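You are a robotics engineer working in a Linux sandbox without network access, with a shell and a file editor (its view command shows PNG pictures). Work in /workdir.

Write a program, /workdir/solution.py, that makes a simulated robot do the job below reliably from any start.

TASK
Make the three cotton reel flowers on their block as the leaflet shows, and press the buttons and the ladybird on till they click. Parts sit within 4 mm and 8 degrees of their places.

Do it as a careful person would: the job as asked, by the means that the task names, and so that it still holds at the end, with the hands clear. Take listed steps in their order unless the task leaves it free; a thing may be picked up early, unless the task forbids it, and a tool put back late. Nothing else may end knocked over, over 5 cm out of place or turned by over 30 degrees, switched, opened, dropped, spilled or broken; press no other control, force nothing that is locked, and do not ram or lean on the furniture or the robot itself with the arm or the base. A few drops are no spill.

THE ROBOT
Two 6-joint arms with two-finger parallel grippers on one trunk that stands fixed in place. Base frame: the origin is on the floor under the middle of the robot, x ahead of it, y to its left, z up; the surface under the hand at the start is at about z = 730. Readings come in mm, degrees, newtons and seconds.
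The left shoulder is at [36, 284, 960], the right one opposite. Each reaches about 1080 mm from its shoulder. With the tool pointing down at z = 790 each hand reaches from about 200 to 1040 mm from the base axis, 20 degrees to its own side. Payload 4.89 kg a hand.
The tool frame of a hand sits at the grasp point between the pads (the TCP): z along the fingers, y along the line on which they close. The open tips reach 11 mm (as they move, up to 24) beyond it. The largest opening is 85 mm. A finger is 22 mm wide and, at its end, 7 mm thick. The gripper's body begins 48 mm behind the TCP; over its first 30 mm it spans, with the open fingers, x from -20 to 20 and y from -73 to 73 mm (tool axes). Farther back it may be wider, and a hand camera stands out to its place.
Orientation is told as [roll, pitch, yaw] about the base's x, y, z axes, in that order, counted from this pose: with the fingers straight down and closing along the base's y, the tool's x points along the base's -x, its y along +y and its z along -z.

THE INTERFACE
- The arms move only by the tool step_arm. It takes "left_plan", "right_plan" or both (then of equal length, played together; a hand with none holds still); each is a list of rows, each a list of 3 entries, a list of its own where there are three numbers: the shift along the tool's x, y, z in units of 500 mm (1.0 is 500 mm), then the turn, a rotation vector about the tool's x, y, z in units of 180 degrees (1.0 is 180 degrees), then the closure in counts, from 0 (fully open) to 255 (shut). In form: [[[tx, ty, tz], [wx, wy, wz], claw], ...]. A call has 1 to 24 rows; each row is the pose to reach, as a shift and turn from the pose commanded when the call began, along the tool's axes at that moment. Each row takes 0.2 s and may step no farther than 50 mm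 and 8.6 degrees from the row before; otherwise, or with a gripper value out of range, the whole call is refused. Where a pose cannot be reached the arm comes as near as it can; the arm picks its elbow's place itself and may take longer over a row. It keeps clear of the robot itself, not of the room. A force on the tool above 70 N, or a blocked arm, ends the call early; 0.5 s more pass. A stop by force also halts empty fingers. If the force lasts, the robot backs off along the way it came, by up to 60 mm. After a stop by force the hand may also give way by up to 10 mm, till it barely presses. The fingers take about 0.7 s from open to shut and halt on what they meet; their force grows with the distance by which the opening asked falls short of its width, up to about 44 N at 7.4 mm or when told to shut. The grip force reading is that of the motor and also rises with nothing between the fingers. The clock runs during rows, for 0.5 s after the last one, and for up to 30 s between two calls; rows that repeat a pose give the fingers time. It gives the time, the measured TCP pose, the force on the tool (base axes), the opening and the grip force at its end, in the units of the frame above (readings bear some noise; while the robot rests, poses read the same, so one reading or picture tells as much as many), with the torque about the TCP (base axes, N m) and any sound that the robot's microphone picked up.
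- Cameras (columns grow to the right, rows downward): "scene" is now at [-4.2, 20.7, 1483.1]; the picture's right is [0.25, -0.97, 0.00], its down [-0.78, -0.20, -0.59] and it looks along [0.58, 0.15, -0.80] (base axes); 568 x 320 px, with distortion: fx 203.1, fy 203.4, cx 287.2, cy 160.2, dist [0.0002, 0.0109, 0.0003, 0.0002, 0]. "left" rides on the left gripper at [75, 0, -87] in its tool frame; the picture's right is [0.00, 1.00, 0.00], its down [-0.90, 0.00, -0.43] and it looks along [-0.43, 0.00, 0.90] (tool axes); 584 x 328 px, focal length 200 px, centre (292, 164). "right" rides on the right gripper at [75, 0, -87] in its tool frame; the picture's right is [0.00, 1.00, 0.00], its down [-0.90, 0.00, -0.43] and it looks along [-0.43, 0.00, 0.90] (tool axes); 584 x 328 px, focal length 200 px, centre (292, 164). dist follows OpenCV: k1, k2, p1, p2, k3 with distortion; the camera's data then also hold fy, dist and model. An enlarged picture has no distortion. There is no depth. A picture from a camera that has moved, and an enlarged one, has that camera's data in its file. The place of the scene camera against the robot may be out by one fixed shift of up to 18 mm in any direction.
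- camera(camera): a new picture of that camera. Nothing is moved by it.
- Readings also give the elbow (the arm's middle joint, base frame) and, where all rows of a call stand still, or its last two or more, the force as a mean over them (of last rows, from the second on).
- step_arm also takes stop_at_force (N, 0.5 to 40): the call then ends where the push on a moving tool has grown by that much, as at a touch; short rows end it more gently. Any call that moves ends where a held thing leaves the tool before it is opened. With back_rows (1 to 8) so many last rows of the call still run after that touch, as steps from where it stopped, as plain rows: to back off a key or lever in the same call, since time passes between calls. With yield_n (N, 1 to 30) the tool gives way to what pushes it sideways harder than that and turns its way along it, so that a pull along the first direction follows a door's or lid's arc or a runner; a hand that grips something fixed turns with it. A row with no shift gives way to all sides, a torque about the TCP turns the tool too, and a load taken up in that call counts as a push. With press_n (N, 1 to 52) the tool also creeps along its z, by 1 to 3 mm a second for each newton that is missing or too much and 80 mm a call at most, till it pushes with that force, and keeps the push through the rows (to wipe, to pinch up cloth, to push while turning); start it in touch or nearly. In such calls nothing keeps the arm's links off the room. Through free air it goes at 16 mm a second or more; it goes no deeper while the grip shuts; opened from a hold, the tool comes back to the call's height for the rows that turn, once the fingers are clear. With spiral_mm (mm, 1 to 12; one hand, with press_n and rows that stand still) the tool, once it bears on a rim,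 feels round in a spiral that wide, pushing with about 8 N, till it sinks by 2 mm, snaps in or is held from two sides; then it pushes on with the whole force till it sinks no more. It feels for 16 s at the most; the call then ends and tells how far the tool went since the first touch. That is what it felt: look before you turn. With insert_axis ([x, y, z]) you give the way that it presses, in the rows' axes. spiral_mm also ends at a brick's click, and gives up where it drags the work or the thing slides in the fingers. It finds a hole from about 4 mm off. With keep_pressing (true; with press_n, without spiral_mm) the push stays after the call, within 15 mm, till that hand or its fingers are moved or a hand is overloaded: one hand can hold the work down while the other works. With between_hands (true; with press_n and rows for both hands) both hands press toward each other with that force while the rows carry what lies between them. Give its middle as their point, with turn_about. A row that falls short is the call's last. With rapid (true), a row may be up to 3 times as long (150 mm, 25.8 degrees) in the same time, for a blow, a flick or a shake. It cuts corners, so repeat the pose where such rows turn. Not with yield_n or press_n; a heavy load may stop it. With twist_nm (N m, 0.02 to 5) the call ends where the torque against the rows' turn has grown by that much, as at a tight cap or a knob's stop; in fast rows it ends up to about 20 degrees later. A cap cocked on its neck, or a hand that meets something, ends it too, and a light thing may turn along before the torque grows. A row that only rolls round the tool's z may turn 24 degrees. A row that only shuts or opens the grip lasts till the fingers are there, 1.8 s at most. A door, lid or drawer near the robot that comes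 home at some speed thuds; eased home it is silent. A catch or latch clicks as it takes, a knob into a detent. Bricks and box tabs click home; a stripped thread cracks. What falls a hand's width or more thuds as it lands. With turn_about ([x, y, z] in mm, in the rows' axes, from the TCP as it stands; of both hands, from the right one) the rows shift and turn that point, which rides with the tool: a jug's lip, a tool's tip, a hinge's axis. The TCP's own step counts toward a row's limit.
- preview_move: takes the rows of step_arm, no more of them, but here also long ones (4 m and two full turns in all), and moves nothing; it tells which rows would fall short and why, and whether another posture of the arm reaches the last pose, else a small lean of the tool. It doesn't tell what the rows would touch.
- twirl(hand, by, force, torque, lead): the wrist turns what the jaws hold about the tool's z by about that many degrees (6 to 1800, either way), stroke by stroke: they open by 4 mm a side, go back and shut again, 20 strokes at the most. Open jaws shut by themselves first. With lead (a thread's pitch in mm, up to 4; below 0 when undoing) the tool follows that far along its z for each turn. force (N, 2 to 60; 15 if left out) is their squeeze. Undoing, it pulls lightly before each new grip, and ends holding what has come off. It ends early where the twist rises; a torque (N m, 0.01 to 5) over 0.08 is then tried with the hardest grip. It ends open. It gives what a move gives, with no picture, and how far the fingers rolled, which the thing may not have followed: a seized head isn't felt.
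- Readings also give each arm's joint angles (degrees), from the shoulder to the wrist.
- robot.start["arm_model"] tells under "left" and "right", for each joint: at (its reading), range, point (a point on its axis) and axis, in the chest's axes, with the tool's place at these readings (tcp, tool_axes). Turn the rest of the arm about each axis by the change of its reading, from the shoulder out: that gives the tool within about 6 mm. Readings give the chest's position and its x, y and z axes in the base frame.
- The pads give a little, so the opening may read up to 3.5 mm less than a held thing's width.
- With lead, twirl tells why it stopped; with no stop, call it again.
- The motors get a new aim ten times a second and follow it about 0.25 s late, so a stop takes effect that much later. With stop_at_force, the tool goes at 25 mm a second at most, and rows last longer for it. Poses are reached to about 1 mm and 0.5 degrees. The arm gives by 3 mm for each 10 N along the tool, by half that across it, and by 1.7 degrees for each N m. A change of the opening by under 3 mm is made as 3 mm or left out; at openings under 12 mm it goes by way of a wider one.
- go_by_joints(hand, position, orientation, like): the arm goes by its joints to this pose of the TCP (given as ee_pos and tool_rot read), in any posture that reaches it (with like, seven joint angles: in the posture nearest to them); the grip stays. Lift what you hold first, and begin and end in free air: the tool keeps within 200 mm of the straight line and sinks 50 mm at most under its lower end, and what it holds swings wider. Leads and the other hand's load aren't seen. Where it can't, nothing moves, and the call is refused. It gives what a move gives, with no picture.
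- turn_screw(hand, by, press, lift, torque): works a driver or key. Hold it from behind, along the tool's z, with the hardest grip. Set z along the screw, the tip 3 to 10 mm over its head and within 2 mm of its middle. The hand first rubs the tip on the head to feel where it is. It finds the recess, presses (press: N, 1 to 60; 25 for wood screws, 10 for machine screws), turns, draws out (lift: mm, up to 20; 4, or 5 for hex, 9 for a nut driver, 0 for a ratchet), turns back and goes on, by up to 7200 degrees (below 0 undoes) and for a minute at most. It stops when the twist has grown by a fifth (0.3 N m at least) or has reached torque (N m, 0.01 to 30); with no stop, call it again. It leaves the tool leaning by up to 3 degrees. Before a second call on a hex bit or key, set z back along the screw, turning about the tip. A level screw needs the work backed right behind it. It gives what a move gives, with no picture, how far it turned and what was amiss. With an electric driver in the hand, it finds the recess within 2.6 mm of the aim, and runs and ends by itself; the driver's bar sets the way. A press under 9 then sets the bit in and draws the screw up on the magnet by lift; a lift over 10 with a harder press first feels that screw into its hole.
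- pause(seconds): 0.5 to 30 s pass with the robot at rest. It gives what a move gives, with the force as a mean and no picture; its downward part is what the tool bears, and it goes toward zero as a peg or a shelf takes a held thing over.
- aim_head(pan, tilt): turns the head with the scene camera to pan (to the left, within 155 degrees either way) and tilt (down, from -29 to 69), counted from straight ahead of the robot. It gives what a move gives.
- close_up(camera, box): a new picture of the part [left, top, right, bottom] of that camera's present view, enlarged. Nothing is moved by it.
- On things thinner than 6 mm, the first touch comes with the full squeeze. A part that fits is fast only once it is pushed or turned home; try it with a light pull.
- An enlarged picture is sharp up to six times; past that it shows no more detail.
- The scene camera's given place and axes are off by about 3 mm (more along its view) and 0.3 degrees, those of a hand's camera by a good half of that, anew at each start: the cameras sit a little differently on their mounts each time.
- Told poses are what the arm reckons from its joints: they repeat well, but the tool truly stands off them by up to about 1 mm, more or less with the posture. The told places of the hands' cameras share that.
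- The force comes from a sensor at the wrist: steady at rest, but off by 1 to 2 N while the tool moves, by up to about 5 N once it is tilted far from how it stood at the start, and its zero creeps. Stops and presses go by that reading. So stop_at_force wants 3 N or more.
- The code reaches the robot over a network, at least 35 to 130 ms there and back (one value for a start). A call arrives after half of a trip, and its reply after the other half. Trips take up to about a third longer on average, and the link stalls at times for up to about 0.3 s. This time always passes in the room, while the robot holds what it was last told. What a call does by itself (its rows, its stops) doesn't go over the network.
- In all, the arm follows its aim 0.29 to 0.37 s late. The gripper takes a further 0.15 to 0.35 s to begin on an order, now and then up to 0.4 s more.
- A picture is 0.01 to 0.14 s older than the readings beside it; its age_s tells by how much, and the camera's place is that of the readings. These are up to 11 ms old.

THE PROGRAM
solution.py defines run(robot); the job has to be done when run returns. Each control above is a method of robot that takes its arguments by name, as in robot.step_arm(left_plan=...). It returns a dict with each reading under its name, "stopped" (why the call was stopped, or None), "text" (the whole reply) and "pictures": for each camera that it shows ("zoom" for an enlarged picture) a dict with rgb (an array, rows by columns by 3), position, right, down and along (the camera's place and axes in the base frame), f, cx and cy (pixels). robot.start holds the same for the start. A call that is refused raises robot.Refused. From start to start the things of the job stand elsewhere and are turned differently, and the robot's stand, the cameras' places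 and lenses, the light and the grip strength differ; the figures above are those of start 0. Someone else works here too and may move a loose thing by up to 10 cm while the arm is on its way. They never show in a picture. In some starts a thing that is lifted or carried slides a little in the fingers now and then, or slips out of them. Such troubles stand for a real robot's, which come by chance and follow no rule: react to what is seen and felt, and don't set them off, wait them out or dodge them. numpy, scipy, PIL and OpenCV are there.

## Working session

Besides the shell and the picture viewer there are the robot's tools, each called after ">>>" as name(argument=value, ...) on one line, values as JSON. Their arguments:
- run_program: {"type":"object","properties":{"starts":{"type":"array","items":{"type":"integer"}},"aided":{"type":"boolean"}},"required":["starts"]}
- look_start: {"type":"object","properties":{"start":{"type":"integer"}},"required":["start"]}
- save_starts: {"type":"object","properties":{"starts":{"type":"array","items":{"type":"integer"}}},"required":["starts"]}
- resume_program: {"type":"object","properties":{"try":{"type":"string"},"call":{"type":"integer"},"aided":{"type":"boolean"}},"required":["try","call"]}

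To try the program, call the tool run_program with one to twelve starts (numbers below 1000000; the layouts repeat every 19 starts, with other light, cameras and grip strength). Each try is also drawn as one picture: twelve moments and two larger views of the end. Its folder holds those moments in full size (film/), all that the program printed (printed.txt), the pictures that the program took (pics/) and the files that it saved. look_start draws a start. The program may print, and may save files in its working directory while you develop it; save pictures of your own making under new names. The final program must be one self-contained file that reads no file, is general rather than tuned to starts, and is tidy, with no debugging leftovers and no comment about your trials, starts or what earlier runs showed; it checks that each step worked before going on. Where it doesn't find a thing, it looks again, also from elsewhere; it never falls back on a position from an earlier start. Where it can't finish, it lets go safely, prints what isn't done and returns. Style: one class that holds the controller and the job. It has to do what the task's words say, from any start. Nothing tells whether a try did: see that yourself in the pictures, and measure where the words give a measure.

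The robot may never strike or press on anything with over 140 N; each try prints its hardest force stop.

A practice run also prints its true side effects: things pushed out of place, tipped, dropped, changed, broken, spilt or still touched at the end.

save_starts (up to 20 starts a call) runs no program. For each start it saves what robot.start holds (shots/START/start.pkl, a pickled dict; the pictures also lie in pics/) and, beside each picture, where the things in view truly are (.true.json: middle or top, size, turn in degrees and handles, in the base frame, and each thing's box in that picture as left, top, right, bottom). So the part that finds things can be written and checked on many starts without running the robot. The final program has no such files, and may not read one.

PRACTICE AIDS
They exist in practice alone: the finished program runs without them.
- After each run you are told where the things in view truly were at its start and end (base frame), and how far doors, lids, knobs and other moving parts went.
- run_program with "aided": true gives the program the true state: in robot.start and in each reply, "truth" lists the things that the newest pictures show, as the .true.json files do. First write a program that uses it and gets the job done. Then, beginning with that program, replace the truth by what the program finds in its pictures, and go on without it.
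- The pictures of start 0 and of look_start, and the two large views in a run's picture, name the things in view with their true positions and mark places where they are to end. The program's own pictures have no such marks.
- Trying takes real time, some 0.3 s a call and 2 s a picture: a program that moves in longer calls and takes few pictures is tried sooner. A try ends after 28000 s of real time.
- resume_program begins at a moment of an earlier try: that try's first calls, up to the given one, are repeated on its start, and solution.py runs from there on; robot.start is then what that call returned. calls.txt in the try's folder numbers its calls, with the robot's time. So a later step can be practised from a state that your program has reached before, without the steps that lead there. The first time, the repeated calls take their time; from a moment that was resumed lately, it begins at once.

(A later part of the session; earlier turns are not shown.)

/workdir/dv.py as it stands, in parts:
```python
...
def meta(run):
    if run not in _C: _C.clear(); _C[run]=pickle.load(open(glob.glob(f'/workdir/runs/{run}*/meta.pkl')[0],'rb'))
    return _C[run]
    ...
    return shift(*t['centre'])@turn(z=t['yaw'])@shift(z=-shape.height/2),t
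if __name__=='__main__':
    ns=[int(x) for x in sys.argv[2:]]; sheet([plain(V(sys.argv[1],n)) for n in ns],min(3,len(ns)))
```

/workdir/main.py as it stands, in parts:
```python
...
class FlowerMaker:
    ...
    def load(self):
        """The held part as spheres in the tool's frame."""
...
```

>>> run_program(starts=[0,1,3,4], aided=true)

```text
start 0: the program ran to its end; ended at 835 s after 670 calls; force stops 0; side effects: none; picture: runs/017_start0/film.png
truly, at the start (base frame, mm): flower block middle [452.0, 192.0, 751.0], turned 37.0 degrees; short green stem middle [585.0, 422.0, 801.0], turned 90.0 degrees; pink cotton reel middle [385.0, 597.0, 754.0], turned 36.0 degrees; pink tin flower middle [688.0, -98.0, 736.0], turned -139.0 degrees; long green stem middle [585.0, 538.0, 828.0], turned 90.0 degrees; purple cotton reel middle [362.0, 501.0, 758.0], turned -24.0 degrees; purple tin flower middle [432.0, -168.0, 744.0], turned -97.0 degrees; medium green stem middle [585.0, 480.0, 814.0], turned 90.0 degrees; orange cotton reel middle [521.0, 444.0, 758.0], turned 92.0 degrees; orange tin flower middle [551.0, -23.0, 744.0], turned -15.0 degrees; yellow button middle [373.0, 15.0, 743.0], turned -180.0 degrees; yellow button middle [689.0, -195.0, 735.0], turned 102.0 degrees; yellow button middle [584.0, -195.0, 735.0], turned 44.0 degrees; wooden ladybird middle [474.0, 15.0, 745.0], turned 38.0 degrees; petal board middle [490.0, -80.0, 734.0], turned -90.0 degrees; flower leaflet middle [726.0, 200.0, 863.0], turned -90.0 degrees
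truly, at the end (base frame, mm): flower block middle [452.0, 191.0, 751.0], turned 37.0 degrees; short green stem middle [387.0, 142.0, 799.0], turned 3.0 degrees; pink cotton reel middle [386.0, 142.0, 786.0], turned 79.0 degrees; pink tin flower middle [387.0, 142.0, 843.0], turned -84.0 degrees; long green stem middle [452.0, 191.0, 826.0], turned 26.0 degrees; purple cotton reel middle [452.0, 191.0, 786.0], turned -105.0 degrees; purple tin flower middle [452.0, 191.0, 898.0], turned -53.0 degrees; medium green stem middle [517.0, 240.0, 812.0], turned 29.0 degrees; orange cotton reel middle [518.0, 241.0, 786.0], turned 53.0 degrees; orange tin flower middle [518.0, 240.0, 870.0], turned -14.0 degrees; yellow button middle [452.0, 191.0, 910.0], turned -166.0 degrees; yellow button middle [387.0, 142.0, 855.0], turned 140.0 degrees; yellow button middle [517.0, 240.0, 882.0], turned -7.0 degrees; wooden ladybird middle [500.0, 196.0, 774.0], turned 35.0 degrees
All three flowers and the ladybird are in place.

start 1: the program ran to its end; ended at 1015 s after 781 calls; force stops 0; side effects: none; picture: runs/017_start1/film.png
truly, at the start (base frame, mm): flower block middle [465.0, 153.0, 751.0], turned -98.0 degrees; short green stem middle [570.0, 366.0, 801.0], turned 91.0 degrees; pink cotton reel middle [518.0, 442.0, 758.0], turned 85.0 degrees; pink tin flower middle [635.0, -229.0, 742.0], turned -8.0 degrees; long green stem middle [568.0, 482.0, 828.0], turned 91.0 degrees; purple cotton reel middle [505.0, 493.0, 758.0], turned 77.0 degrees; purple tin flower middle [507.0, -244.0, 742.0], turned -148.0 degrees; medium green stem middle [569.0, 424.0, 814.0], turned 91.0 degrees; orange cotton reel middle [354.0, 391.0, 758.0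], turned -158.0 degrees; orange tin flower middle [563.0, -53.0, 744.0], turned -110.0 degrees; yellow button middle [367.0, -73.0, 743.0], turned 59.0 degrees; yellow button middle [611.0, -115.0, 743.0], turned -97.0 degrees; yellow button middle [560.0, -123.0, 743.0], turned -130.0 degrees; wooden ladybird middle [432.0, -32.0, 743.0], turned 61.0 degrees; flower leaflet middle [717.0, 147.0, 863.0], turned -89.0 degrees; stem board middle [474.0, 422.0, 747.0], turned -89.0 degrees
truly, at the end (base frame, mm): flower block middle [465.0, 153.0, 751.0], turned -98.0 degrees; short green stem middle [476.0, 235.0, 799.0], turned 139.0 degrees; pink cotton reel middle [477.0, 235.0, 786.0], turned -123.0 degrees; pink tin flower middle [476.0, 235.0, 843.0], turned 81.0 degrees; long green stem middle [465.0, 153.0, 826.0], turned 25.0 degrees; purple cotton reel middle [465.0, 153.0, 786.0], turned -97.0 degrees; purple tin flower middle [465.0, 154.0, 898.0], turned -9.0 degrees; medium green stem middle [454.0, 71.0, 812.0], turned 22.0 degrees; orange cotton reel middle [453.0, 72.0, 786.0], turned 153.0 degrees; orange tin flower middle [453.0, 70.0, 870.0], turned -98.0 degrees; yellow button middle [454.0, 71.0, 882.0], turned 69.0 degrees; yellow button middle [476.0, 235.0, 855.0], turned -67.0 degrees; yellow button middle [466.0, 153.0, 910.0], turned -91.0 degrees; wooden ladybird middle [434.0, 116.0, 774.0], turned -99.0 degrees
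purple reel: the arm was held up on its way
pink flower: it slipped out of the fingers
pink flower: it slipped out of the fingers
All three flowers and the ladybird are in place.

start 3: the program ran to its end; ended at 493 s after 430 calls; force stops 0; side effects: none; picture: runs/017_start3/film.png
truly, at the start (base frame, mm): flower block middle [556.0, 203.0, 751.0], turned 104.0 degrees; short green stem middle [635.0, 422.0, 801.0], turned 90.0 degrees; pink cotton reel middle [551.0, 616.0, 745.0], turned 168.0 degrees; pink tin flower middle [591.0, -184.0, 743.0], turned 5.0 degrees; long green stem middle [635.0, 538.0, 828.0], turned 90.0 degrees; purple cotton reel middle [407.0, 534.0, 758.0], turned 49.0 degrees; purple tin flower middle [449.0, -76.0, 744.0], turned 31.0 degrees; medium green stem middle [635.0, 480.0, 814.0], turned 90.0 degrees; orange cotton reel middle [462.0, 628.0, 750.0], turned -24.0 degrees; orange tin flower middle [561.0, -34.0, 744.0], turned -113.0 degrees; yellow button middle [451.0, 12.0, 743.0], turned -67.0 degrees; yellow button middle [633.0, -58.0, 743.0], turned -168.0 degrees; yellow button middle [424.0, -185.0, 741.0], turned 93.0 degrees; wooden ladybird middle [634.0, 27.0, 743.0], turned 85.0 degrees; flower leaflet middle [776.0, 200.0, 863.0], turned -90.0 degrees; petal board middle [540.0, -80.0, 734.0], turned -90.0 degrees
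truly, at the end (base frame, mm): flower block middle [556.0, 203.0, 751.0], turned 105.0 degrees; short green stem middle [577.0, 124.0, 799.0], turned 70.0 degrees; pink cotton reel middle [551.0, 616.0, 745.0], turned 168.0 degrees; pink tin flower middle [591.0, -184.0, 743.0], turned 5.0 degrees; long green stem middle [556.0, 203.0, 826.0], turned 81.0 degrees; purple cotton reel middle [407.0, 534.0, 758.0], turned 49.0 degrees; purple tin flower middle [449.0, -76.0, 744.0], turned 31.0 degrees; medium green stem middle [536.0, 282.0, 813.0], turned 57.0 degrees; orange cotton reel middle [462.0, 628.0, 750.0], turned -24.0 degrees; orange tin flower middle [561.0, -34.0, 744.0], turned -113.0 degrees; yellow button middle [451.0, 12.0, 743.0], turned -67.0 degrees; yellow button middle [633.0, -58.0, 743.0], turned -168.0 degrees; yellow button middle [424.0, -185.0, 741.0], turned 93.0 degrees; wooden ladybird middle [571.0, 249.0, 774.0], turned 105.0 degrees
pink reel: the arm was held up on its way
pink reel: the arm was held up on its way
pink reel: the arm was held up on its way
pink reel: the arm was held up on its way
pink reel: the arm was held up on its way
pink reel: the arm was held up on its way
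pink reel: the arm was held up on its way
pink reel: the arm was held up on its way
pink reel: the arm was held up on its way
pink reel: the arm was held up on its way
pink reel: the arm was held up on its way
pink reel: the arm was held up on its way
Not done: pink reel, purple reel, orange reel, pink flower, purple flower, orange flower, button on the pink flower, button on the purple flower, button on the orange flower

start 4: the program ran to its end; ended at 590 s after 577 calls; force stops 0; side effects: none; picture: runs/017_start4/film.png
truly, at the start (base frame, mm): flower block middle [407.0, 110.0, 751.0], turned 130.0 degrees; short green stem middle [535.0, 322.0, 801.0], turned 90.0 degrees; pink cotton reel middle [426.0, 523.0, 750.0], turned 44.0 degrees; pink tin flower middle [588.0, -171.0, 742.0], turned -46.0 degrees; long green stem middle [535.0, 438.0, 828.0], turned 90.0 degrees; purple cotton reel middle [326.0, 497.0, 754.0], turned -55.0 degrees; purple tin flower middle [569.0, -276.0, 744.0], turned 63.0 degrees; medium green stem middle [535.0, 380.0, 814.0], turned 90.0 degrees; orange cotton reel middle [326.0, 435.0, 758.0], turned -119.0 degrees; orange tin flower middle [313.0, -107.0, 744.0], turned 51.0 degrees; yellow button middle [419.0, -75.0, 741.0], turned 168.0 degrees; yellow button middle [385.0, -165.0, 743.0], turned -80.0 degrees; yellow button middle [425.0, -294.0, 735.0], turned -90.0 degrees; wooden ladybird middle [470.0, -74.0, 743.0], turned -128.0 degrees; flower leaflet middle [676.0, 100.0, 863.0], turned -90.0 degrees; petal board middle [440.0, -180.0, 734.0], turned -90.0 degrees
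truly, at the end (base frame, mm): flower block middle [548.0, 163.0, 754.0], turned 95.0 degrees; short green stem middle [516.0, 326.0, 801.0], turned 87.0 degrees; pink cotton reel middle [426.0, 523.0, 750.0], turned 44.0 degrees; pink tin flower middle [588.0, -171.0, 742.0], turned -46.0 degrees; long green stem middle [521.0, 442.0, 828.0], turned 87.0 degrees; purple cotton reel middle [320.0, 505.0, 755.0], turned -68.0 degrees; purple tin flower middle [569.0, -276.0, 744.0], turned 63.0 degrees; medium green stem middle [519.0, 384.0, 814.0], turned 87.0 degrees; orange cotton reel middle [314.0, 447.0, 758.0], turned -121.0 degrees; orange tin flower middle [313.0, -107.0, 744.0], turned 51.0 degrees; yellow button middle [419.0, -75.0, 741.0], turned 168.0 degrees; yellow button middle [385.0, -165.0, 743.0], turned -80.0 degrees; yellow button middle [425.0, -294.0, 735.0], turned -90.0 degrees; wooden ladybird middle [570.0, 205.0, 778.0], turned 90.0 degrees
ladybird: it slipped out of the fingers
ladybird: it slipped out of the fingers
ladybird: it slipped out of the fingers
ladybird: it slipped out of the fingers
ladybird: it slipped out of the fingers
ladybird: it slipped out of the fingers
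ladybird: it slipped out of the fingers
ladybird: it slipped out of the fingers
ladybird: it slipped out of the fingers
ladybird: it slipped out of the fingers
ladybird: it slipped out of the fingers
ladybird: it slipped out of the fingers
Not done: ladybird, short stem, long stem, medium stem, pink reel, purple reel, orange reel, pink flower, purple flower, orange flower, button on the pink flower, button on the purple flower, button on the orange flower
```

```bash
cd /workdir && cut -c1-220 runs/017_start4/log.txt | head -150
```

```text
> prepare #0 left
  > survey #2 right
    = [9]
    block <P [407.8 112.3 766. ] t0.0 y129.7> leaflet <P [584.3 101.4 730. ] t0.0 y0.6> shift [0. 0. 0.] table 730.0
    things pu[ 567 -277]1475 pu[323 498]803 pi[ 583 -169]1072 pi[419 520]548 re[470 -76]483 or[320 435]567 or[ 306 -106]1276 ye[671 628]34397 ye[ 421 -293]522 ye[418 -75]476 ye[ 385 -166]420 gr[540 448]160 gr[540 388]132
  > calibrate #8 right
    = True
  > calibrate #29 left
    = True
  > survey #48 left
    = [9]
    block <P [407.5 110.1 766.3] t0.0 y129.5> leaflet <P [584.3 101.4 730.3] t0.0 y0.6> shift [0. 0. 0.] table 730.3
    things pu[ 567 -277]1494 pu[322 497]818 pi[ 583 -169]1063 pi[418 520]539 re[469 -76]478 or[320 435]554 or[ 306 -106]1282 ye[671 628]34375 ye[ 421 -293]522 ye[418 -74]472 ye[ 384 -166]411 gr[539 447]161 gr[540 388]131
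  - align_scene [9] = None
  > survey #54 left
    = [9]
    block <P [407.5 110.1 766.3] t0.0 y129.5> leaflet <P [583.8 100.5 730.3] t0.0 y-0.3> shift [ 4.5 -1.3 -7.6] table 730.3
    things pu[ 565 -275]1453 pu[323 491]790 pi[ 581 -169]1063 pi[418 514]524 re[469 -76]459 or[321 429]539 or[ 307 -106]1245 ye[668 619]33988 ye[ 421 -291]500 ye[418 -75]463 ye[ 385 -165]413 gr[539 442]159 gr[538 383]130
> fit ladybird #58 left
  > locate ladybird #58 left
    > examine ladybird [468.7 -76.2 744.3] #58 left
      - search ladybird [3] [468.7 -76.2 744.3] = (<P [470.2 -79.1 737.3] t34.9 y-122.6> 0.65)
      = <P [470.2 -79.1 737.3] t34.9 y-122.6>
    = <P [470.2 -79.1 737.3] t34.9 y-122.6>
  > pick ladybird <T [470.3 -63.4 759.7] t34.9 y119.8> #67 right
    ~ refine ladybird [27] by [ 0.1  0.1 -0.1] [-0.  0.  0.] share 0.90 err [-0.9 -0.2 -0.3] tilt 34.9/36 yaw 5.4
    #73 {'stop_at_force': 5.0} [470.5, -61.7, 761.0] F [1.8, -1.1, -0.6] op 38.8 stopped in row 10 (right hand): the force on the tool change []
    - feel <T [470.3 -63.2 759.7] t34.9 y119.9> = 2.03
    - feel <T [470.5 -41.  791.2] t34.9 y119.9> 5.00 15.00 = 1.60
    = True
  > insert ladybird #75 right
    > find_mouth ladybird #75 right
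      !! SLID ladybird tool frame [ 1.1  0.3 -0.6] tilt 14 0 pic 28
      !! SLID ladybird tool frame [ 1.3  1.2 -0.9] tilt 15 0 pic 29
      - find_block [2] = True
      = [399.2 156.6 772.3]
    > check_grip #85 right
      !! SLID ladybird tool frame [ 2.   0.4 -0.5] tilt 15 0 pic 30
      ~ refine ladybird [30] by [ 0.1 -0.6 -0. ] [-0.1  0.  -0.6] share 0.50 err [ 2.2 -0.7 -0.5] tilt 0.1/15 yaw 4.8
    > lower ladybird <P [399.2 156.6 766.3] t0.0 y129.5> [399.2 156.6 772.3] #86 right
      - feel <T [399.2 157.1 799.7] t0.3 y12.5> 1.50 4.00 = 1.26
      #92 {'stop_at_force': 5.0} [399.4, 157.4, 800.3] F [0.1, 0.5, 1.5] op 22.0 stopped in row 2 (right hand): the force on the tool changed []
      - feel <T [399.2 157.1 798.3] t0.3 y12.5> 3.00 = 2.02
      #93 {'stop_at_force': 5} [400.5, 157.2, 804.6] F [-0.9, -2.9, 11.3] op 0.0 stopped in row 3 (right hand): the force on the tool changed ['heard: snap']
> recover #93 right
  - feel <T [400.5 157.2 844.7] t0.1 y12.4> 5.00 10.00 = 5.17
  > survey #95 right
    = [9]
    block <P [406.7 109.7 766.3] t0.0 y129.5> leaflet <P [583.8 100.5 730.3] t0.0 y-0.3> shift [ 4.5 -1.3 -7.6] table 730.3
    things pu[ 565 -275]1446 pu[323 491]790 pi[ 581 -169]1061 pi[418 514]526 re[416 163]485 or[321 429]541 or[ 307 -106]1245 ye[668 619]33941 ye[ 421 -291]500 ye[417 -75]461 ye[ 385 -165]413 gr[539 442]159 gr[538 383]130
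> fit ladybird #101 right
  > locate ladybird #101 right
    > examine ladybird [415.6 162.7 744.3] #101 right
      - search ladybird [3] [415.6 162.7 744.3] = (<P [399.  157.1 767. ] t1.0 y124.0> 0.48)
      - search ladybird [3] [398.9 157.1 774.3] = (<P [399.1 156.9 766.7] t1.0 y123.4> 0.50)
      ~ refine ladybird [38, 39, 40] by [-0.1 -0.  -0. ] [-0.  0.  0.] share 0.67 err [ 0.1 -0.4 -0.1] tilt 0.0/0 yaw -0.6
      = <P [398.9 156.8 766.7] t0.0 y123.4>
    = <P [398.9 156.8 766.7] t0.0 y123.4>
  > pick ladybird <T [398.9 156.8 792.6] t0.0 y38.6> #119 right
    ~ refine ladybird [41] by [0. 0. 0.] [-0.  0.  0.] share 0.80 err [ 0.1 -0.4 -0.1] tilt 0.0/0 yaw -0.6
    - feel <T [399.  156.9 792.6] t0.0 y38.6> = 0.68
    - feel <T [399.2 157.  827.1] t0.2 y38.8> 5.00 15.00 = 0.61
    = True
  > insert ladybird #126 right
    > find_mouth ladybird #126 right
      #128 {} [394.1, 189.7, 847.8] F [-0.1, -0.8, -0.1] op 0.0 stopped in row 4 (right hand): the held thing left the tool; []
> recover #128 right
  - feel <T [394.  190.  887.8] t0.3 y40.7> 5.00 10.00 = 0.50
  > survey #130 right
    !! MOVED flower block [407. 111. 751.] [404. 124. 751.] 0
    !! MOVED wooden ladybird [400. 158. 774.] [401. 172. 774.] 0
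    = [9]
    block <P [406.7 109.7 766.3] t0.0 y129.5> leaflet <P [583.8 100.5 730.3] t0.0 y-0.3> shift [ 4.5 -1.3 -7.6] table 730.3
    things pu[ 565 -275]1448 pu[323 491]788 pi[ 581 -169]1065 pi[418 514]524 re[416 177]491 or[321 430]537 or[ 307 -106]1245 ye[668 619]33967 ye[ 421 -291]500 ye[418 -75]459 ye[ 385 -165]415 gr[538 441]160 gr[538 383]130
> fit ladybird #136 right
  > locate ladybird #136 right
    > examine ladybird [415.9 176.8 744.3] #136 right
      - search ladybird [3] [415.9 176.8 744.3] = (<P [399.5 171.1 766.9] t1.5 y119.9> 0.50)
      - search ladybird [3] [399.4 171.  774.2] = (<P [399.5 170.7 766.5] t1.0 y119.8> 0.53)
      ~ refine ladybird [49, 50, 51] by [-0. -0.  0.] [-0.  0.  0.] share 0.73 err [-0.4 -0.6 -0.2] tilt 0.0/0 yaw -0.2
      = <P [399.4 170.7 766.6] t0.0 y119.8>
    = <P [399.4 170.7 766.6] t0.0 y119.8>
  > pick ladybird <T [399.4 170.7 792.5] t0.0 y39.5> #154 right
    ~ refine ladybird [52] by [0.  0.1 0. ] [-0.  -0.   0.1] share 0.78 err [-0.4 -0.5 -0.2] tilt 0.0/0 yaw -0.2
    - feel <T [399.4 170.8 792.5] t0.0 y39.6> = 0.56
    - feel <T [399.  170.5 827.6] t0.1 y40.0> 5.00 15.00 = 1.02
    = True
  > insert ladybird #161 right
    > find_mouth ladybird #161 right
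      !! MOVED flower block [404. 124. 751.] [388. 211. 784.] 27
      !! SLID ladybird tool frame [ 1.2 -0.3  3. ] tilt 27 0 pic 53
      !! MOVED flower block [388. 211. 784.] [498. 111. 783.] 25
      !! SLID ladybird tool frame [ 1.7 -0.2  4.2] tilt 25 0 pic 54
      - find_block [2] = False
      > survey #167 right
        #169 {} [458.4, 70.0, 941.2] F [0.4, -0.2, 0.0] op 0.0 stopped in row 4 (right hand): the held thing left the tool; []
> recover #169 right
  - feel <T [458.4  70.2 981.3] t0.0 y40.9> 5.00 10.00 = 0.46
  > survey #171 right
    !! MOVED flower block [498. 111. 783.] [492. 107. 751.] 0
    = [9]
    block <P [492.4 106.9 766.3] t0.0 y116.1> leaflet <P [594.   97.2 730.3] t0.0 y1.6> shift [ 4.5 -1.3 -7.6] table 730.3
    things pu[ 565 -275]1468 pu[323 491]788 pi[ 581 -169]1056 pi[418 514]530 re[516 160]521 or[321 430]547 or[ 307 -106]1251 ye[668 619]33997 ye[ 421 -291]502 ye[418 -75]465 ye[ 385 -165]415 gr[538 442]160 gr[538 383]130
> fit ladybird #177 right
  > locate ladybird #177 right
    > examine ladybird [515.8 159.9 744.3] #177 right
      - search ladybird [3] [515.8 159.9 744.3] = (<P [495.  154.4 766.9] t0.9 y109.9> 0.53)
      - search ladybird [3] [494.9 154.3 774.1] = (<P [495.2 154.3 766.9] t1.1 y109.8> 0.52)
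      ~ refine ladybird [62, 63, 64] by [-0.1 -0.   0. ] [-0.  0. -0.] share 0.69 err [-0.7 -0.4  0.1] tilt 0.0/0 yaw -0.2
      = <P [495.  154.1 766.9] t0.0 y109.8>
    = <P [495.  154.1 766.9] t0.0 y109.8>
  > pick ladybird <T [495.  154.1 792.8] t0.0 y33.8> #195 right
    ~ refine ladybird [65] by [-0.1 -0.2 -0. ] [ 0.  0. -0.] share 0.84 err [-0.7 -0.5  0.1] tilt 0.0/0 yaw -0.2
    - feel <T [495.  154.  792.8] t0.0 y33.8> = 0.29
    - feel <T [494.9 154.3 827.7] t0.1 y34.3> 5.00 15.00 = 0.45
    = True
  > insert ladybird #202 right
    > find_mouth ladybird #202 right
      !! MOVED flower block [492. 107. 751.] [494. 210. 784.] 28
      !! SLID ladybird tool frame [0.3 0.3 4.1] tilt 28 0 pic 66
      #207 {} [584.3, 135.2, 841.8] F [0.0, -0.2, 0.2] op 0.0 stopped in row 5 (right hand): the held thing left the tool; []
> recover #207 right
  - feel <T [584.6 135.1 881.6] t0.2 y40.4> 5.00 10.00 = 0.45
  > survey #209 right
    !! MOVED flower block [494. 210. 784.] [546. 146. 751.] 0
    = [6]
    block <P [546.9 145.5 766.3] t0.0 y92.4> leaflet <P [600.2  97.1 730.3] t0.0 y1.0> shift [ 4.5 -1.3 -7.6] table 730.3
    things pu[ 565 -275]1448 pu[323 491]792 pi[ 581 -169]1059 pi[418 514]534 or[321 429]539 or[ 307 -106]1243 ye[668 619]33945 ye[ 421 -291]502 ye[418 -75]465 ye[ 385 -165]415 gr[538 442]159 gr[538 383]130 gr[538 325]103
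> fit ladybird #215 right
  > locate ladybird #215 right
    > survey #215 right
      = [6]
      block <P [546.9 145.5 766.3] t0.0 y92.4> leaflet <P [600.2  97.1 730.3] t0.0 y1.0> shift [ 4.5 -1.3 -7.6] table 730.3
      things pu[ 565 -275]1444 pu[323 491]792 pi[ 581 -169]1059 pi[418 514]526 or[321 429]534 or[ 307 -106]1243 ye[668 619]33993 ye[ 421 -291]504 ye[418 -75]463 ye[ 385 -165]415 gr[538 441]160 gr[539 384]129 gr[538 324]1
    !! MOVED flower leaflet [686. 100. 863.] [693.  99. 863.] 0
    > examine ladybird [572.8 196.7 744.3] #225 right
      - search ladybird [3] [572.8 196.7 744.3] = (<P [567.9 187.  766.5] t0.9 y86.5> 0.62)
      - search ladybird [3] [567.8 187.  773.7] = (<P [568.1 187.1 766.7] t0.8 y86.3> 0.56)
      ~ refine ladybird [80, 81, 82] by [-0. -0. -0.] [-0.  -0.   0.1] share 0.75 err [-0.6 -1.  -0.1] tilt 0.0/0 yaw 0.4
      = <P [568.  187.  766.7] t0.0 y86.4>
    = <P [568.  187.  766.7] t0.0 y86.4>
  > pick ladybird <T [568.  187.  792.6] t0.0 y29.1> #243 right
    ~ refine ladybird [83] by [0. 0. 0.] [-0. -0. -0.] share 0.83 err [-0.5 -1.  -0.1] tilt 0.0/0 yaw 0.4
    - feel <T [568.1 187.1 792.6] t0.0 y29.1> = 0.73
    - feel <T [568.2 187.4 827. ] t0.3 y29.4> 5.00 15.00 = 0.58
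    = True
  > insert ladybird #250 right
    > find_mouth ladybird #250 right
      #252 {} [623.3, 106.9, 879.5] F [0.3, -0.3, 0.2] op 0.0 stopped in row 5 (right hand): the held thing left the tool; []
> recover #252 right
```

```bash
cd /workdir && grep -n "fit pink reel" runs/017_start3/log.txt | head -3; awk '/fit pink reel/{c++} c==1||c==2' runs/017_start3/log.txt | cut -c1-240 | head -60; tail -1 runs/017_start*/log.txt
```

```text
157:> fit pink reel #238 left
167:> fit pink reel #254 left
177:> fit pink reel #270 left
> fit pink reel #238 left
  > locate pink reel #238 left
    > examine reel [574.7 630.1 752.4] #238 left
      #246 {} [626.2, 711.5, 861.0] F [-0.9, 0.2, 0.2] op 84.7 stopped in row 6 (left hand): the arm was blocked (forearm o []
> recover #246 left
  - feel <T [626.2 711.6 901.3] t0.5 y1.6> 5.00 10.00 = 0.46
  > survey #248 left
    = [7]
    block <P [580.  210.7 766.4] t0.0 y104.1> leaflet <P [708.5 206.7 730.4] t0.0 y0.3> shift [  8.8   2.5 -10.9] table 730.4
    things pu[468 -66]1414 pu[428 537]675 pi[ 610 -173]1206 pi[575 630]901 or[580 -25]1254 or[480 627]881 ye[779 716]30280 ye[655 -50]474 ye[473  21]472 ye[ 443 -175]467
> fit pink reel #254 left
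  > locate pink reel #254 left
    > examine reel [574.6 629.9 752.4] #254 left
      #262 {} [637.0, 708.8, 860.7] F [-0.6, 0.0, 0.4] op 84.7 stopped in row 7 (left hand): the arm was blocked (forearm o []
> recover #262 left
  - feel <T [637.  708.7 900.8] t0.6 y0.0> 5.00 10.00 = 0.30
  > survey #264 left
    = [5]
    block <P [580.  210.7 766.4] t0.0 y104.1> leaflet <P [708.5 206.7 730.4] t0.0 y0.3> shift [  8.8   2.5 -10.9] table 730.4
    things pu[468 -67]1431 pu[428 537]673 pi[ 610 -173]1202 pi[575 630]907 or[580 -25]1243 or[480 627]881 ye[779 716]30241 ye[656 -51]480 ye[473  21]472 ye[ 443 -175]461tail: option used in invalid context -- 1
```

View /workdir/runs/017_start4/film.png

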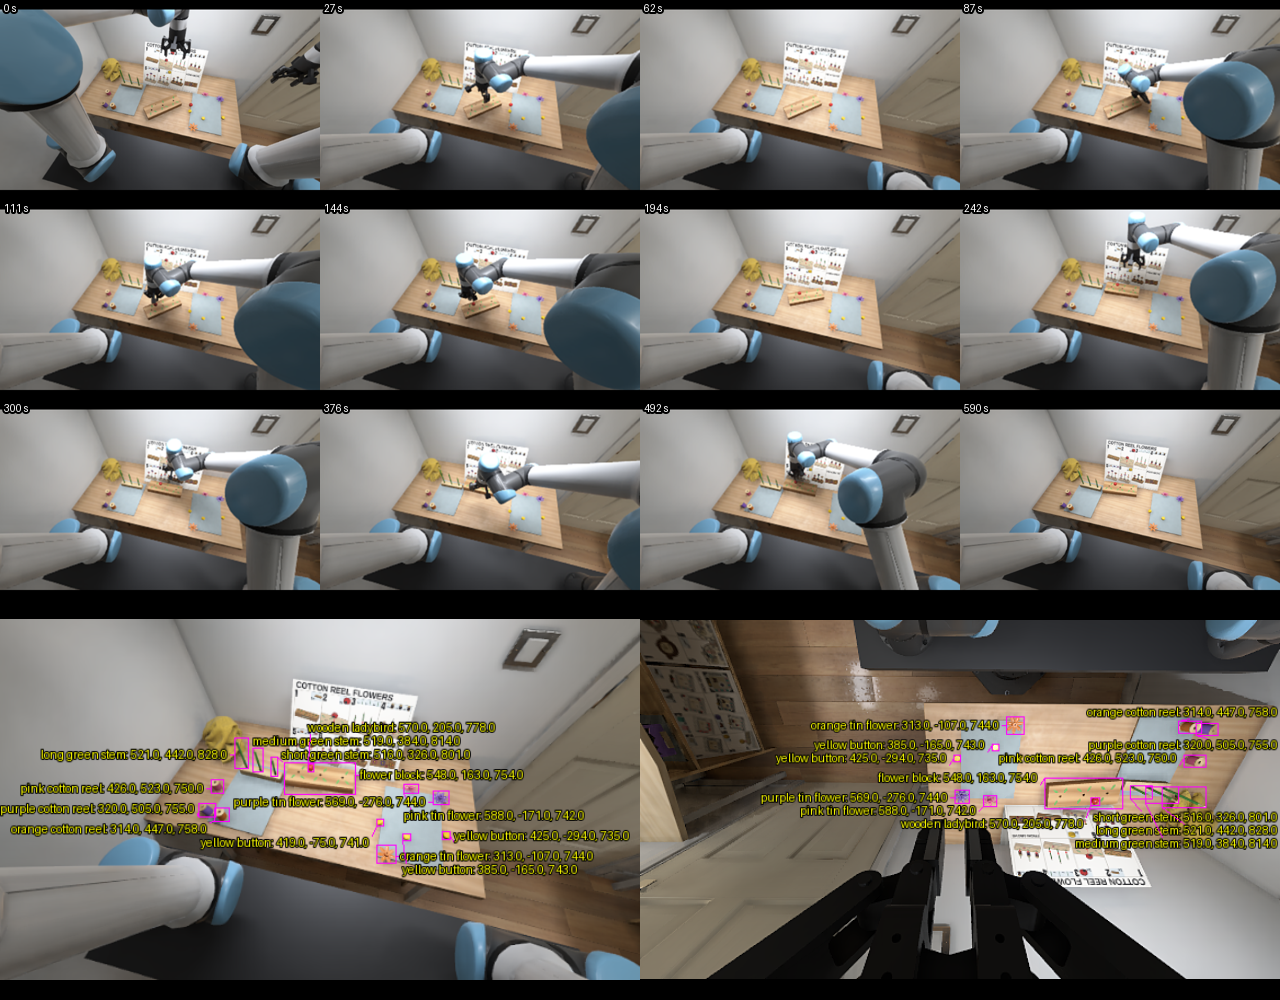

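```bash
cd /workdir && ls runs/017_start3; grep -n "^246\|^ *246" runs/017_start3/calls.txt | cut -c1-600; sed -n 236,247p runs/017_start3/calls.txt | cut -c1-300; for s in 0 1 3 4; do tail -n1 runs/017_start$s/log.txt; done; grep -n "blocked" runs/017_start*/log.txt | cut -c1-200 | head -30
```

```text
calls.txt
film
film.png
log.txt
meta.pkl
pics
printed.txt
solution.py
246:246 280.4 s step_arm
236 271.2 s preview_move
237 273.1 s step_arm
238 273.2 s close_up
239 273.6 s preview_move
240 275.6 s step_arm
241 275.7 s close_up
242 276.0 s preview_move
243 277.8 s step_arm
244 277.9 s close_up
245 278.0 s preview_move
246 280.4 s step_arm
247 281.5 s step_arm
END calls 670 pics 171 clock 835.1 real 837
END calls 781 pics 200 clock 1014.5 real 977
END calls 430 pics 136 clock 493.0 real 442
END calls 577 pics 207 clock 589.6 real 568
runs/017_start1/log.txt:234:    #338 {} [501.8, 487.4, 840.1] F [1.7, 2.4, -2.1] op 45.1 stopped in row 19 (left hand): the arm was blocked; the comm []
runs/017_start3/log.txt:160:      #246 {} [626.2, 711.5, 861.0] F [-0.9, 0.2, 0.2] op 84.7 stopped in row 6 (left hand): the arm was blocked (forearm o []
runs/017_start3/log.txt:170:      #262 {} [637.0, 708.8, 860.7] F [-0.6, 0.0, 0.4] op 84.7 stopped in row 7 (left hand): the arm was blocked (forearm o []
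runs/017_start3/log.txt:180:      #278 {} [637.0, 709.7, 861.0] F [-0.7, 0.0, -0.1] op 84.7 stopped in row 7 (left hand): the arm was blocked (forearm o []
runs/017_start3/log.txt:190:      #294 {} [636.4, 709.4, 861.1] F [-0.4, -0.3, -0.6] op 84.7 stopped in row 7 (left hand): the arm was blocked (forearm o []
runs/017_start3/log.txt:200:      #310 {} [636.7, 709.2, 860.5] F [-0.6, 0.1, 0.1] op 84.7 stopped in row 7 (left hand): the arm was blocked (forearm o []
runs/017_start3/log.txt:210:      #326 {} [636.6, 708.9, 861.4] F [-0.4, -0.3, 0.3] op 84.7 stopped in row 7 (left hand): the arm was blocked (forearm o []
runs/017_start3/log.txt:220:      #342 {} [637.4, 710.9, 863.0] F [-0.5, -0.2, -0.3] op 84.7 stopped in row 7 (left hand): the arm was blocked (forearm o []
runs/017_start3/log.txt:230:      #358 {} [636.7, 711.0, 861.1] F [-1.0, -0.4, 0.0] op 84.7 stopped in row 7 (left hand): the arm was blocked (forearm o []
runs/017_start3/log.txt:240:      #374 {} [636.7, 722.1, 861.1] F [-0.5, -0.7, 0.0] op 84.7 stopped in row 7 (left hand): the arm was blocked (forearm o []
runs/017_start3/log.txt:250:      #390 {} [636.0, 709.8, 861.6] F [-0.5, -0.5, 0.0] op 84.7 stopped in row 7 (left hand): the arm was blocked (forearm o []
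runs/017_start3/log.txt:260:      #406 {} [636.1, 722.7, 862.4] F [-0.6, -0.5, -0.5] op 84.7 stopped in row 7 (left hand): the arm was blocked (forearm o []
runs/017_start3/log.txt:270:      #422 {} [637.2, 708.6, 860.8] F [-0.4, -0.1, -0.4] op 84.7 stopped in row 7 (left hand): the arm was blocked (forearm o []
```

View /workdir/runs/017_start3/film.png

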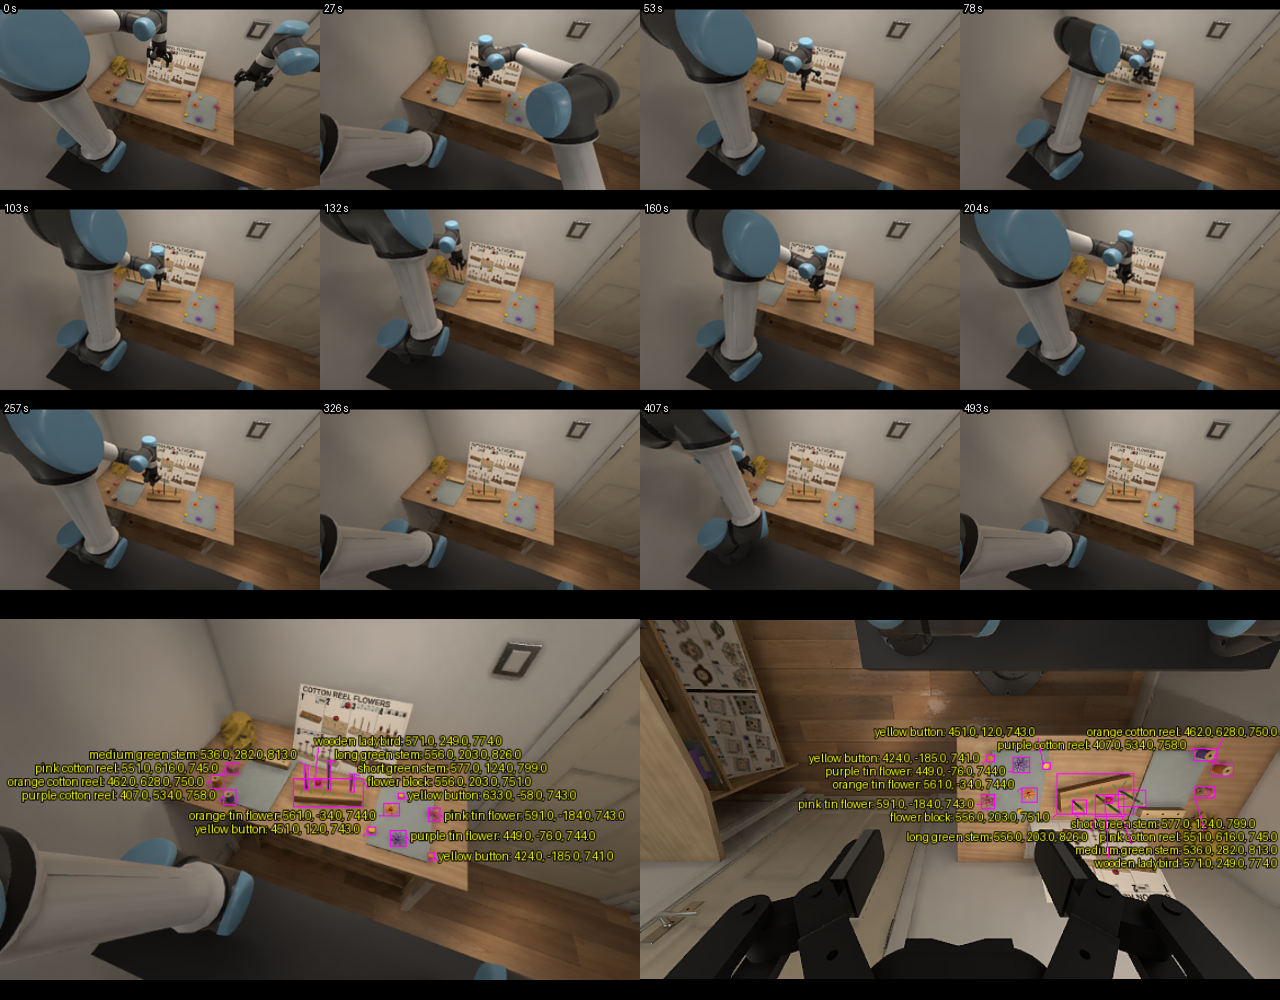

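```bash
cd /workdir && head -32 runs/017_start3/log.txt | cut -c1-260; grep -n "block <P" runs/017_start3/log.txt | cut -c1-140 | head; sed -n 150,160p runs/017_start3/log.txt | cut -c1-200; cat runs/017_start3/printed.txt | head -3
```

```text
> prepare #0 left
  > survey #2 right
    = [9]
    block <P [580.6 210.8 766. ] t0.0 y104.1> leaflet <P [695. 199. 730.] t0.0 y6.3> shift [0. 0. 0.] table 730.0
    things pu[466 -70]1391 pu[426 543]708 pi[ 610 -179]1239 pi[575 637]938 re[654  31]548 or[581 -28]1296 or[479 634]912 ye[778 727]29088 ye[657 -54]494 ye[471  18]485 ye[ 441 -181]472 gr[667 555]163 gr[666 496]134 gr[666 437]104
  > calibrate #8 right
    = True
  > calibrate #26 left
    = True
  > survey #45 left
    = [9]
    block <P [580.  210.5 766.4] t0.0 y104.3> leaflet <P [709.3 206.7 730.4] t0.0 y1.0> shift [0. 0. 0.] table 730.4
    things pu[466 -70]1465 pu[426 543]704 pi[ 610 -178]1241 pi[575 637]934 re[654  31]548 or[580 -28]1270 or[479 634]910 ye[781 727]29973 ye[656 -54]498 ye[471  18]483 ye[ 441 -181]470 gr[666 555]163 gr[666 496]134 gr[666 437]104
  - align_scene [9] = None
  > survey #51 left
    = [9]
    block <P [580.  210.5 766.4] t0.0 y104.3> leaflet <P [708.5 207.5 730.4] t0.0 y0.0> shift [  8.8   2.5 -10.9] table 730.4
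    things pu[468 -66]1399 pu[428 538]664 pi[ 610 -173]1197 pi[575 630]901 re[653  34]522 or[580 -25]1234 or[480 627]879 ye[778 719]28984 ye[656 -51]480 ye[473  21]467 ye[ 443 -175]454 gr[664 549]161 gr[665 491]132 gr[664 433]103
> fit ladybird #55 left
  > locate ladybird #55 left
    > examine ladybird [652.9  33.7 744.4] #55 left
      - search ladybird [3] [652.9  33.7 744.4] = (<P [633.5  24.7 736.3] t27.3 y86.3> 0.72)
      - search ladybird [3] [633.4  28.1 742.8] = (<P [633.5  24.4 736.3] t28.6 y86.5> 0.65)
      = <P [633.5  24.4 736.3] t28.6 y86.5>
    = <P [633.5  24.4 736.3] t28.6 y86.5>
  > pick ladybird <T [633.1  37.5 760.4] t28.6 y-88.2> #73 left
    ~ refine ladybird [29] by [-0.1 -0.1  0.1] [-0.   0.  -0.1] share 0.80 err [ 0.6  0.7 -0.2] tilt 28.6/28 yaw 1.4
    - feel <T [632.9  37.4 760.5] t28.6 y-88.2> = 0.75
    - feel <T [632.3  54.8 791.6] t28.6 y-88.2> 5.00 15.00 = 0.96
    = True
  > insert ladybird #80 left
    > find_mouth ladybird #80 left
4:    block <P [580.6 210.8 766. ] t0.0 y104.1> leaflet <P [695. 199. 730.] t0.0 y6.3> shift [0. 0. 0.] table 730.0
12:    block <P [580.  210.5 766.4] t0.0 y104.3> leaflet <P [709.3 206.7 730.4] t0.0 y1.0> shift [0. 0. 0.] table 730.4
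17:    block <P [580.  210.5 766.4] t0.0 y104.3> leaflet <P [708.5 207.5 730.4] t0.0 y0.0> shift [  8.8   2.5 -10.9] table 730.4
165:    block <P [580.  210.7 766.4] t0.0 y104.1> leaflet <P [708.5 206.7 730.4] t0.0 y0.3> shift [  8.8   2.5 -10.9] table 730.4
175:    block <P [580.  210.7 766.4] t0.0 y104.1> leaflet <P [708.5 206.7 730.4] t0.0 y0.3> shift [  8.8   2.5 -10.9] table 730.4
185:    block <P [580.  210.7 766.4] t0.0 y104.1> leaflet <P [708.5 206.7 730.4] t0.0 y0.3> shift [  8.8   2.5 -10.9] table 730.4
195:    block <P [580.  210.7 766.4] t0.0 y104.1> leaflet <P [708.5 206.7 730.4] t0.0 y0.3> shift [  8.8   2.5 -10.9] table 730.4
205:    block <P [580.  210.7 766.4] t0.0 y104.1> leaflet <P [707.7 206.7 730.4] t0.0 y0.3> shift [  8.8   2.5 -10.9] table 730.4
215:    block <P [580.  210.7 766.4] t0.0 y104.1> leaflet <P [708.5 206.7 730.4] t0.0 y0.3> shift [  8.8   2.5 -10.9] table 730.4
225:    block <P [580.  210.7 766.4] t0.0 y104.1> leaflet <P [708.5 206.7 730.4] t0.0 y0.3> shift [  8.8   2.5 -10.9] table 730.4
    - feel <T [536.3 282.2 902.9] t0.6 y1.7> 5.00 10.00 = 0.42
> check medium stem #232 left
  > measure medium stem #232 left
    > inspect medium stem [2] #238 left
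      ~ refine stem [62, 63] by [-0.4 -0.2 -0.3] [-0.3 -0.2 -0. ] share 0.75 err [-0.2  0.6 -0.4] tilt 0.3/0 yaw 0.0
      = (<P [536.  282.9 742.1] t0.3 y104.5> 0.75)
    = (<P [536.  282.9 742.1] t0.3 y104.5> <P [536.1 282.8 742.4] t0.0 y104.5>)
> fit pink reel #238 left
  > locate pink reel #238 left
    > examine reel [574.7 630.1 752.4] #238 left
      #246 {} [626.2, 711.5, 861.0] F [-0.9, 0.2, 0.2] op 84.7 stopped in row 6 (left hand): the arm was blocked (forearm o []
pink reel: the arm was held up on its way
pink reel: the arm was held up on its way
pink reel: the arm was held up on its way
```

```bash
cd /workdir && cat > /tmp/t.py <<'E'
exec(open('/workdir/dv.py').read())
import pickle
m=meta('017_start3')
for v in m:
    if v['cam']=='scene': print(v['n'],v['call'],v['pose'][:3,3],v['pic']['position'],v['pic']['along'])
s=pickle.load(open('shots/3/start.pkl','rb')) if glob.glob('shots/3/start.pkl') else None
if s: print(s['arm_model']['left'], s['chest position'], s['chest axes'])
E
python3 /tmp/t.py | head -30 | cut -c1-1200; sed -n 225,245p runs/017_start1/log.txt | cut -c1-220
```

```text
    = (<P [476.3 234.9 766.5] t0.2 y-98.2> <P [476.2 234.3 766.2] t0.0 y-98.2>)
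> fit purple reel #326 left
  > locate purple reel #326 left
    > examine reel [497.9 488.4 752.2] #326 left
      - search reel [3] [497.9 488.4 752.2] = (<P [504.7 492.5 738.4] t0.0 y-3.4> 0.88)
      ~ refine reel [80, 81, 82] by [ 0.  0. -0.] [-0.   0.   0.3] share 0.96 err [-0.3 -0.5  0.4] tilt 0.0/0 yaw 0.0
      = <P [504.7 492.5 738.4] t0.0 y-3.1>
    = <P [504.7 492.5 738.4] t0.0 y-3.1>
  > pick purple reel <T [501.8 501.  770.9] t58.0 y108.7> #335 left
    #338 {} [501.8, 487.4, 840.1] F [1.7, 2.4, -2.1] op 45.1 stopped in row 19 (left hand): the arm was blocked; the comm []
> recover #338 left
  - feel <T [501.7 486.9 880.6] t57.2 y108.4> 5.00 10.00 = 0.81
  > survey #340 left
    = [4]
    block <P [464.5 153.2 766.2] t0.0 y-98.2> leaflet <P [623.  145.2 730.2] t0.0 y1.6> shift [ 4.   3.3 -2. ] table 730.2
    things pu[ 504 -242]1165 pu[498 488]719 pi[ 629 -227]946 or[559 -50]1269 or[348 385]511 ye[713 665]34820 ye[ 612 -115]470 ye[ 560 -123]433 ye[367 -73]392
> fit purple reel #347 left
  > locate purple reel #347 left
    > examine reel [498.1 488.4 752.2] #347 left
      - search reel [3] [498.1 488.4 752.2] = (<P [504.8 492.6 738.5] t0.2 y-1.8> 0.73)
      ~ refine reel [87, 88, 89] by [0. 0. 0.] [-0.   0.   0.2] share 0.82 err [-0.2 -0.4  0.5] tilt 0.0/0 yaw 0.0Traceback (most recent call last):
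  File "/tmp/t.py", line 1, in <module>
    exec(open('/workdir/dv.py').read())
    ~~~~^^^^^^^^^^^^^^^^^^^^^^^^^^^^^^^
  File "<string>", line 31, in <module>
  File "<string>", line 24, in sheet
ZeroDivisionError: integer modulo by zero
```

```bash
cd /workdir && sed -i "s/^if __name__=='__main__':/if __name__=='__main__' and len(sys.argv)>2:/" dv.py && cat > solution.py <<'E'
import numpy as np, cv2
def run(robot):
    s=robot.start
    print(s['text'])
    for pan,tilt in ((50,35),(14,53)):
        robot.aim_head(pan=pan,tilt=tilt)
        robot.camera(camera='scene')
    robot.camera(camera='left')
E
echo ok
```

```text
ok
```

>>> resume_program(try="017_start3", call=246, aided=true)

```text
start 3: the program ran to its end; ended at 284 s after 5 calls; force stops 0; side effects: none; picture: runs/018_start3/film.png
truly, at the start (base frame, mm): flower block middle [556.0, 203.0, 751.0], turned 104.0 degrees; short green stem middle [635.0, 422.0, 801.0], turned 90.0 degrees; pink cotton reel middle [551.0, 616.0, 745.0], turned 168.0 degrees; pink tin flower middle [591.0, -184.0, 743.0], turned 5.0 degrees; long green stem middle [635.0, 538.0, 828.0], turned 90.0 degrees; purple cotton reel middle [407.0, 534.0, 758.0], turned 49.0 degrees; purple tin flower middle [449.0, -76.0, 744.0], turned 31.0 degrees; medium green stem middle [635.0, 480.0, 814.0], turned 90.0 degrees; orange cotton reel middle [462.0, 628.0, 750.0], turned -24.0 degrees; orange tin flower middle [561.0, -34.0, 744.0], turned -113.0 degrees; yellow button middle [451.0, 12.0, 743.0], turned -67.0 degrees; yellow button middle [633.0, -58.0, 743.0], turned -168.0 degrees; yellow button middle [424.0, -185.0, 741.0], turned 93.0 degrees; wooden ladybird middle [634.0, 27.0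, 743.0], turned 85.0 degrees; flower leaflet middle [776.0, 200.0, 863.0], turned -90.0 degrees; petal board middle [540.0, -80.0, 734.0], turned -90.0 degrees
truly, at the end (base frame, mm): flower block middle [556.0, 203.0, 751.0], turned 105.0 degrees; short green stem middle [577.0, 124.0, 799.0], turned 70.0 degrees; pink cotton reel middle [551.0, 616.0, 745.0], turned 168.0 degrees; pink tin flower middle [591.0, -184.0, 743.0], turned 5.0 degrees; long green stem middle [556.0, 203.0, 826.0], turned 81.0 degrees; purple cotton reel middle [407.0, 534.0, 758.0], turned 49.0 degrees; purple tin flower middle [449.0, -76.0, 744.0], turned 31.0 degrees; medium green stem middle [536.0, 282.0, 813.0], turned 57.0 degrees; orange cotton reel middle [462.0, 628.0, 750.0], turned -24.0 degrees; orange tin flower middle [561.0, -34.0, 744.0], turned -113.0 degrees; yellow button middle [451.0, 12.0, 743.0], turned -67.0 degrees; yellow button middle [633.0, -58.0, 743.0], turned -168.0 degrees; yellow button middle [424.0, -185.0, 741.0], turned 93.0 degrees; wooden ladybird middle [571.0, 249.0, 774.0], turned 105.0 degrees; stencilled yellow t-shirt middle [754.0, 705.0, 762.0], its own corners (two of the hem, then the upper outer ends) [[750.0, 784.0, 731.0], [758.0, 712.0, 731.0], [656.0, 656.0, 731.0], [831.0, 760.0, 731.0]], the middle of its top edge [732.0, 621.0, 735.0], 21% lying open; stem board middle [540.0, 480.0, 747.0], turned -90.0 degrees
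clock: 280.4
left_ee_pos: [626.1, 711.2, 861.1]
left_tool_rot: [-0.3, 0.3, 1.6]
left_contact_force: [-0.9, 0.2, 0.2]
left_mean force: [2.72, 3.64, 0.87]
left_wrist_torque: [-0.02, -0.13, -0.01]
left_opening: 84.7
left_gripper_force: 0.1
left_joint angles: [-39.4, 28.9, 0.0, 96.7, 125.1, 89.9, -37.8]
left_elbow: [223.0, 545.1, 1332.1]
right_ee_pos: [302.9, -291.6, 1399.7]
right_tool_rot: [0.1, 0.1, 0.0]
right_contact_force: [0.6, 0.3, 0.8]
right_mean force: [1.08, 1.3, 1.21]
right_wrist_torque: [-0.04, 0.07, -0.02]
right_opening: 85.1
right_gripper_force: 0.1
right_joint angles: [-1.4, -18.5, 0.0, 63.2, 44.5, 89.9, -1.4]
right_elbow: [-75.0, -410.0, 1363.1]
left joints allow a turn about the tool's z of: [130.0, -210.0]
the left forearm leant on something, up to 63 N
chest position: [0.0, 0.2, 960.0]
chest axes: [[1.0, 0.0, 0.0], [0.0, 1.0, 0.0], [0.0, 0.0, 1.0]]
head pan, tilt: [19.0, 52.0]
stops so far: 1
stopped in row 6 (left hand): the arm was blocked (forearm on something outside); the commanded pose is now the measured one
```

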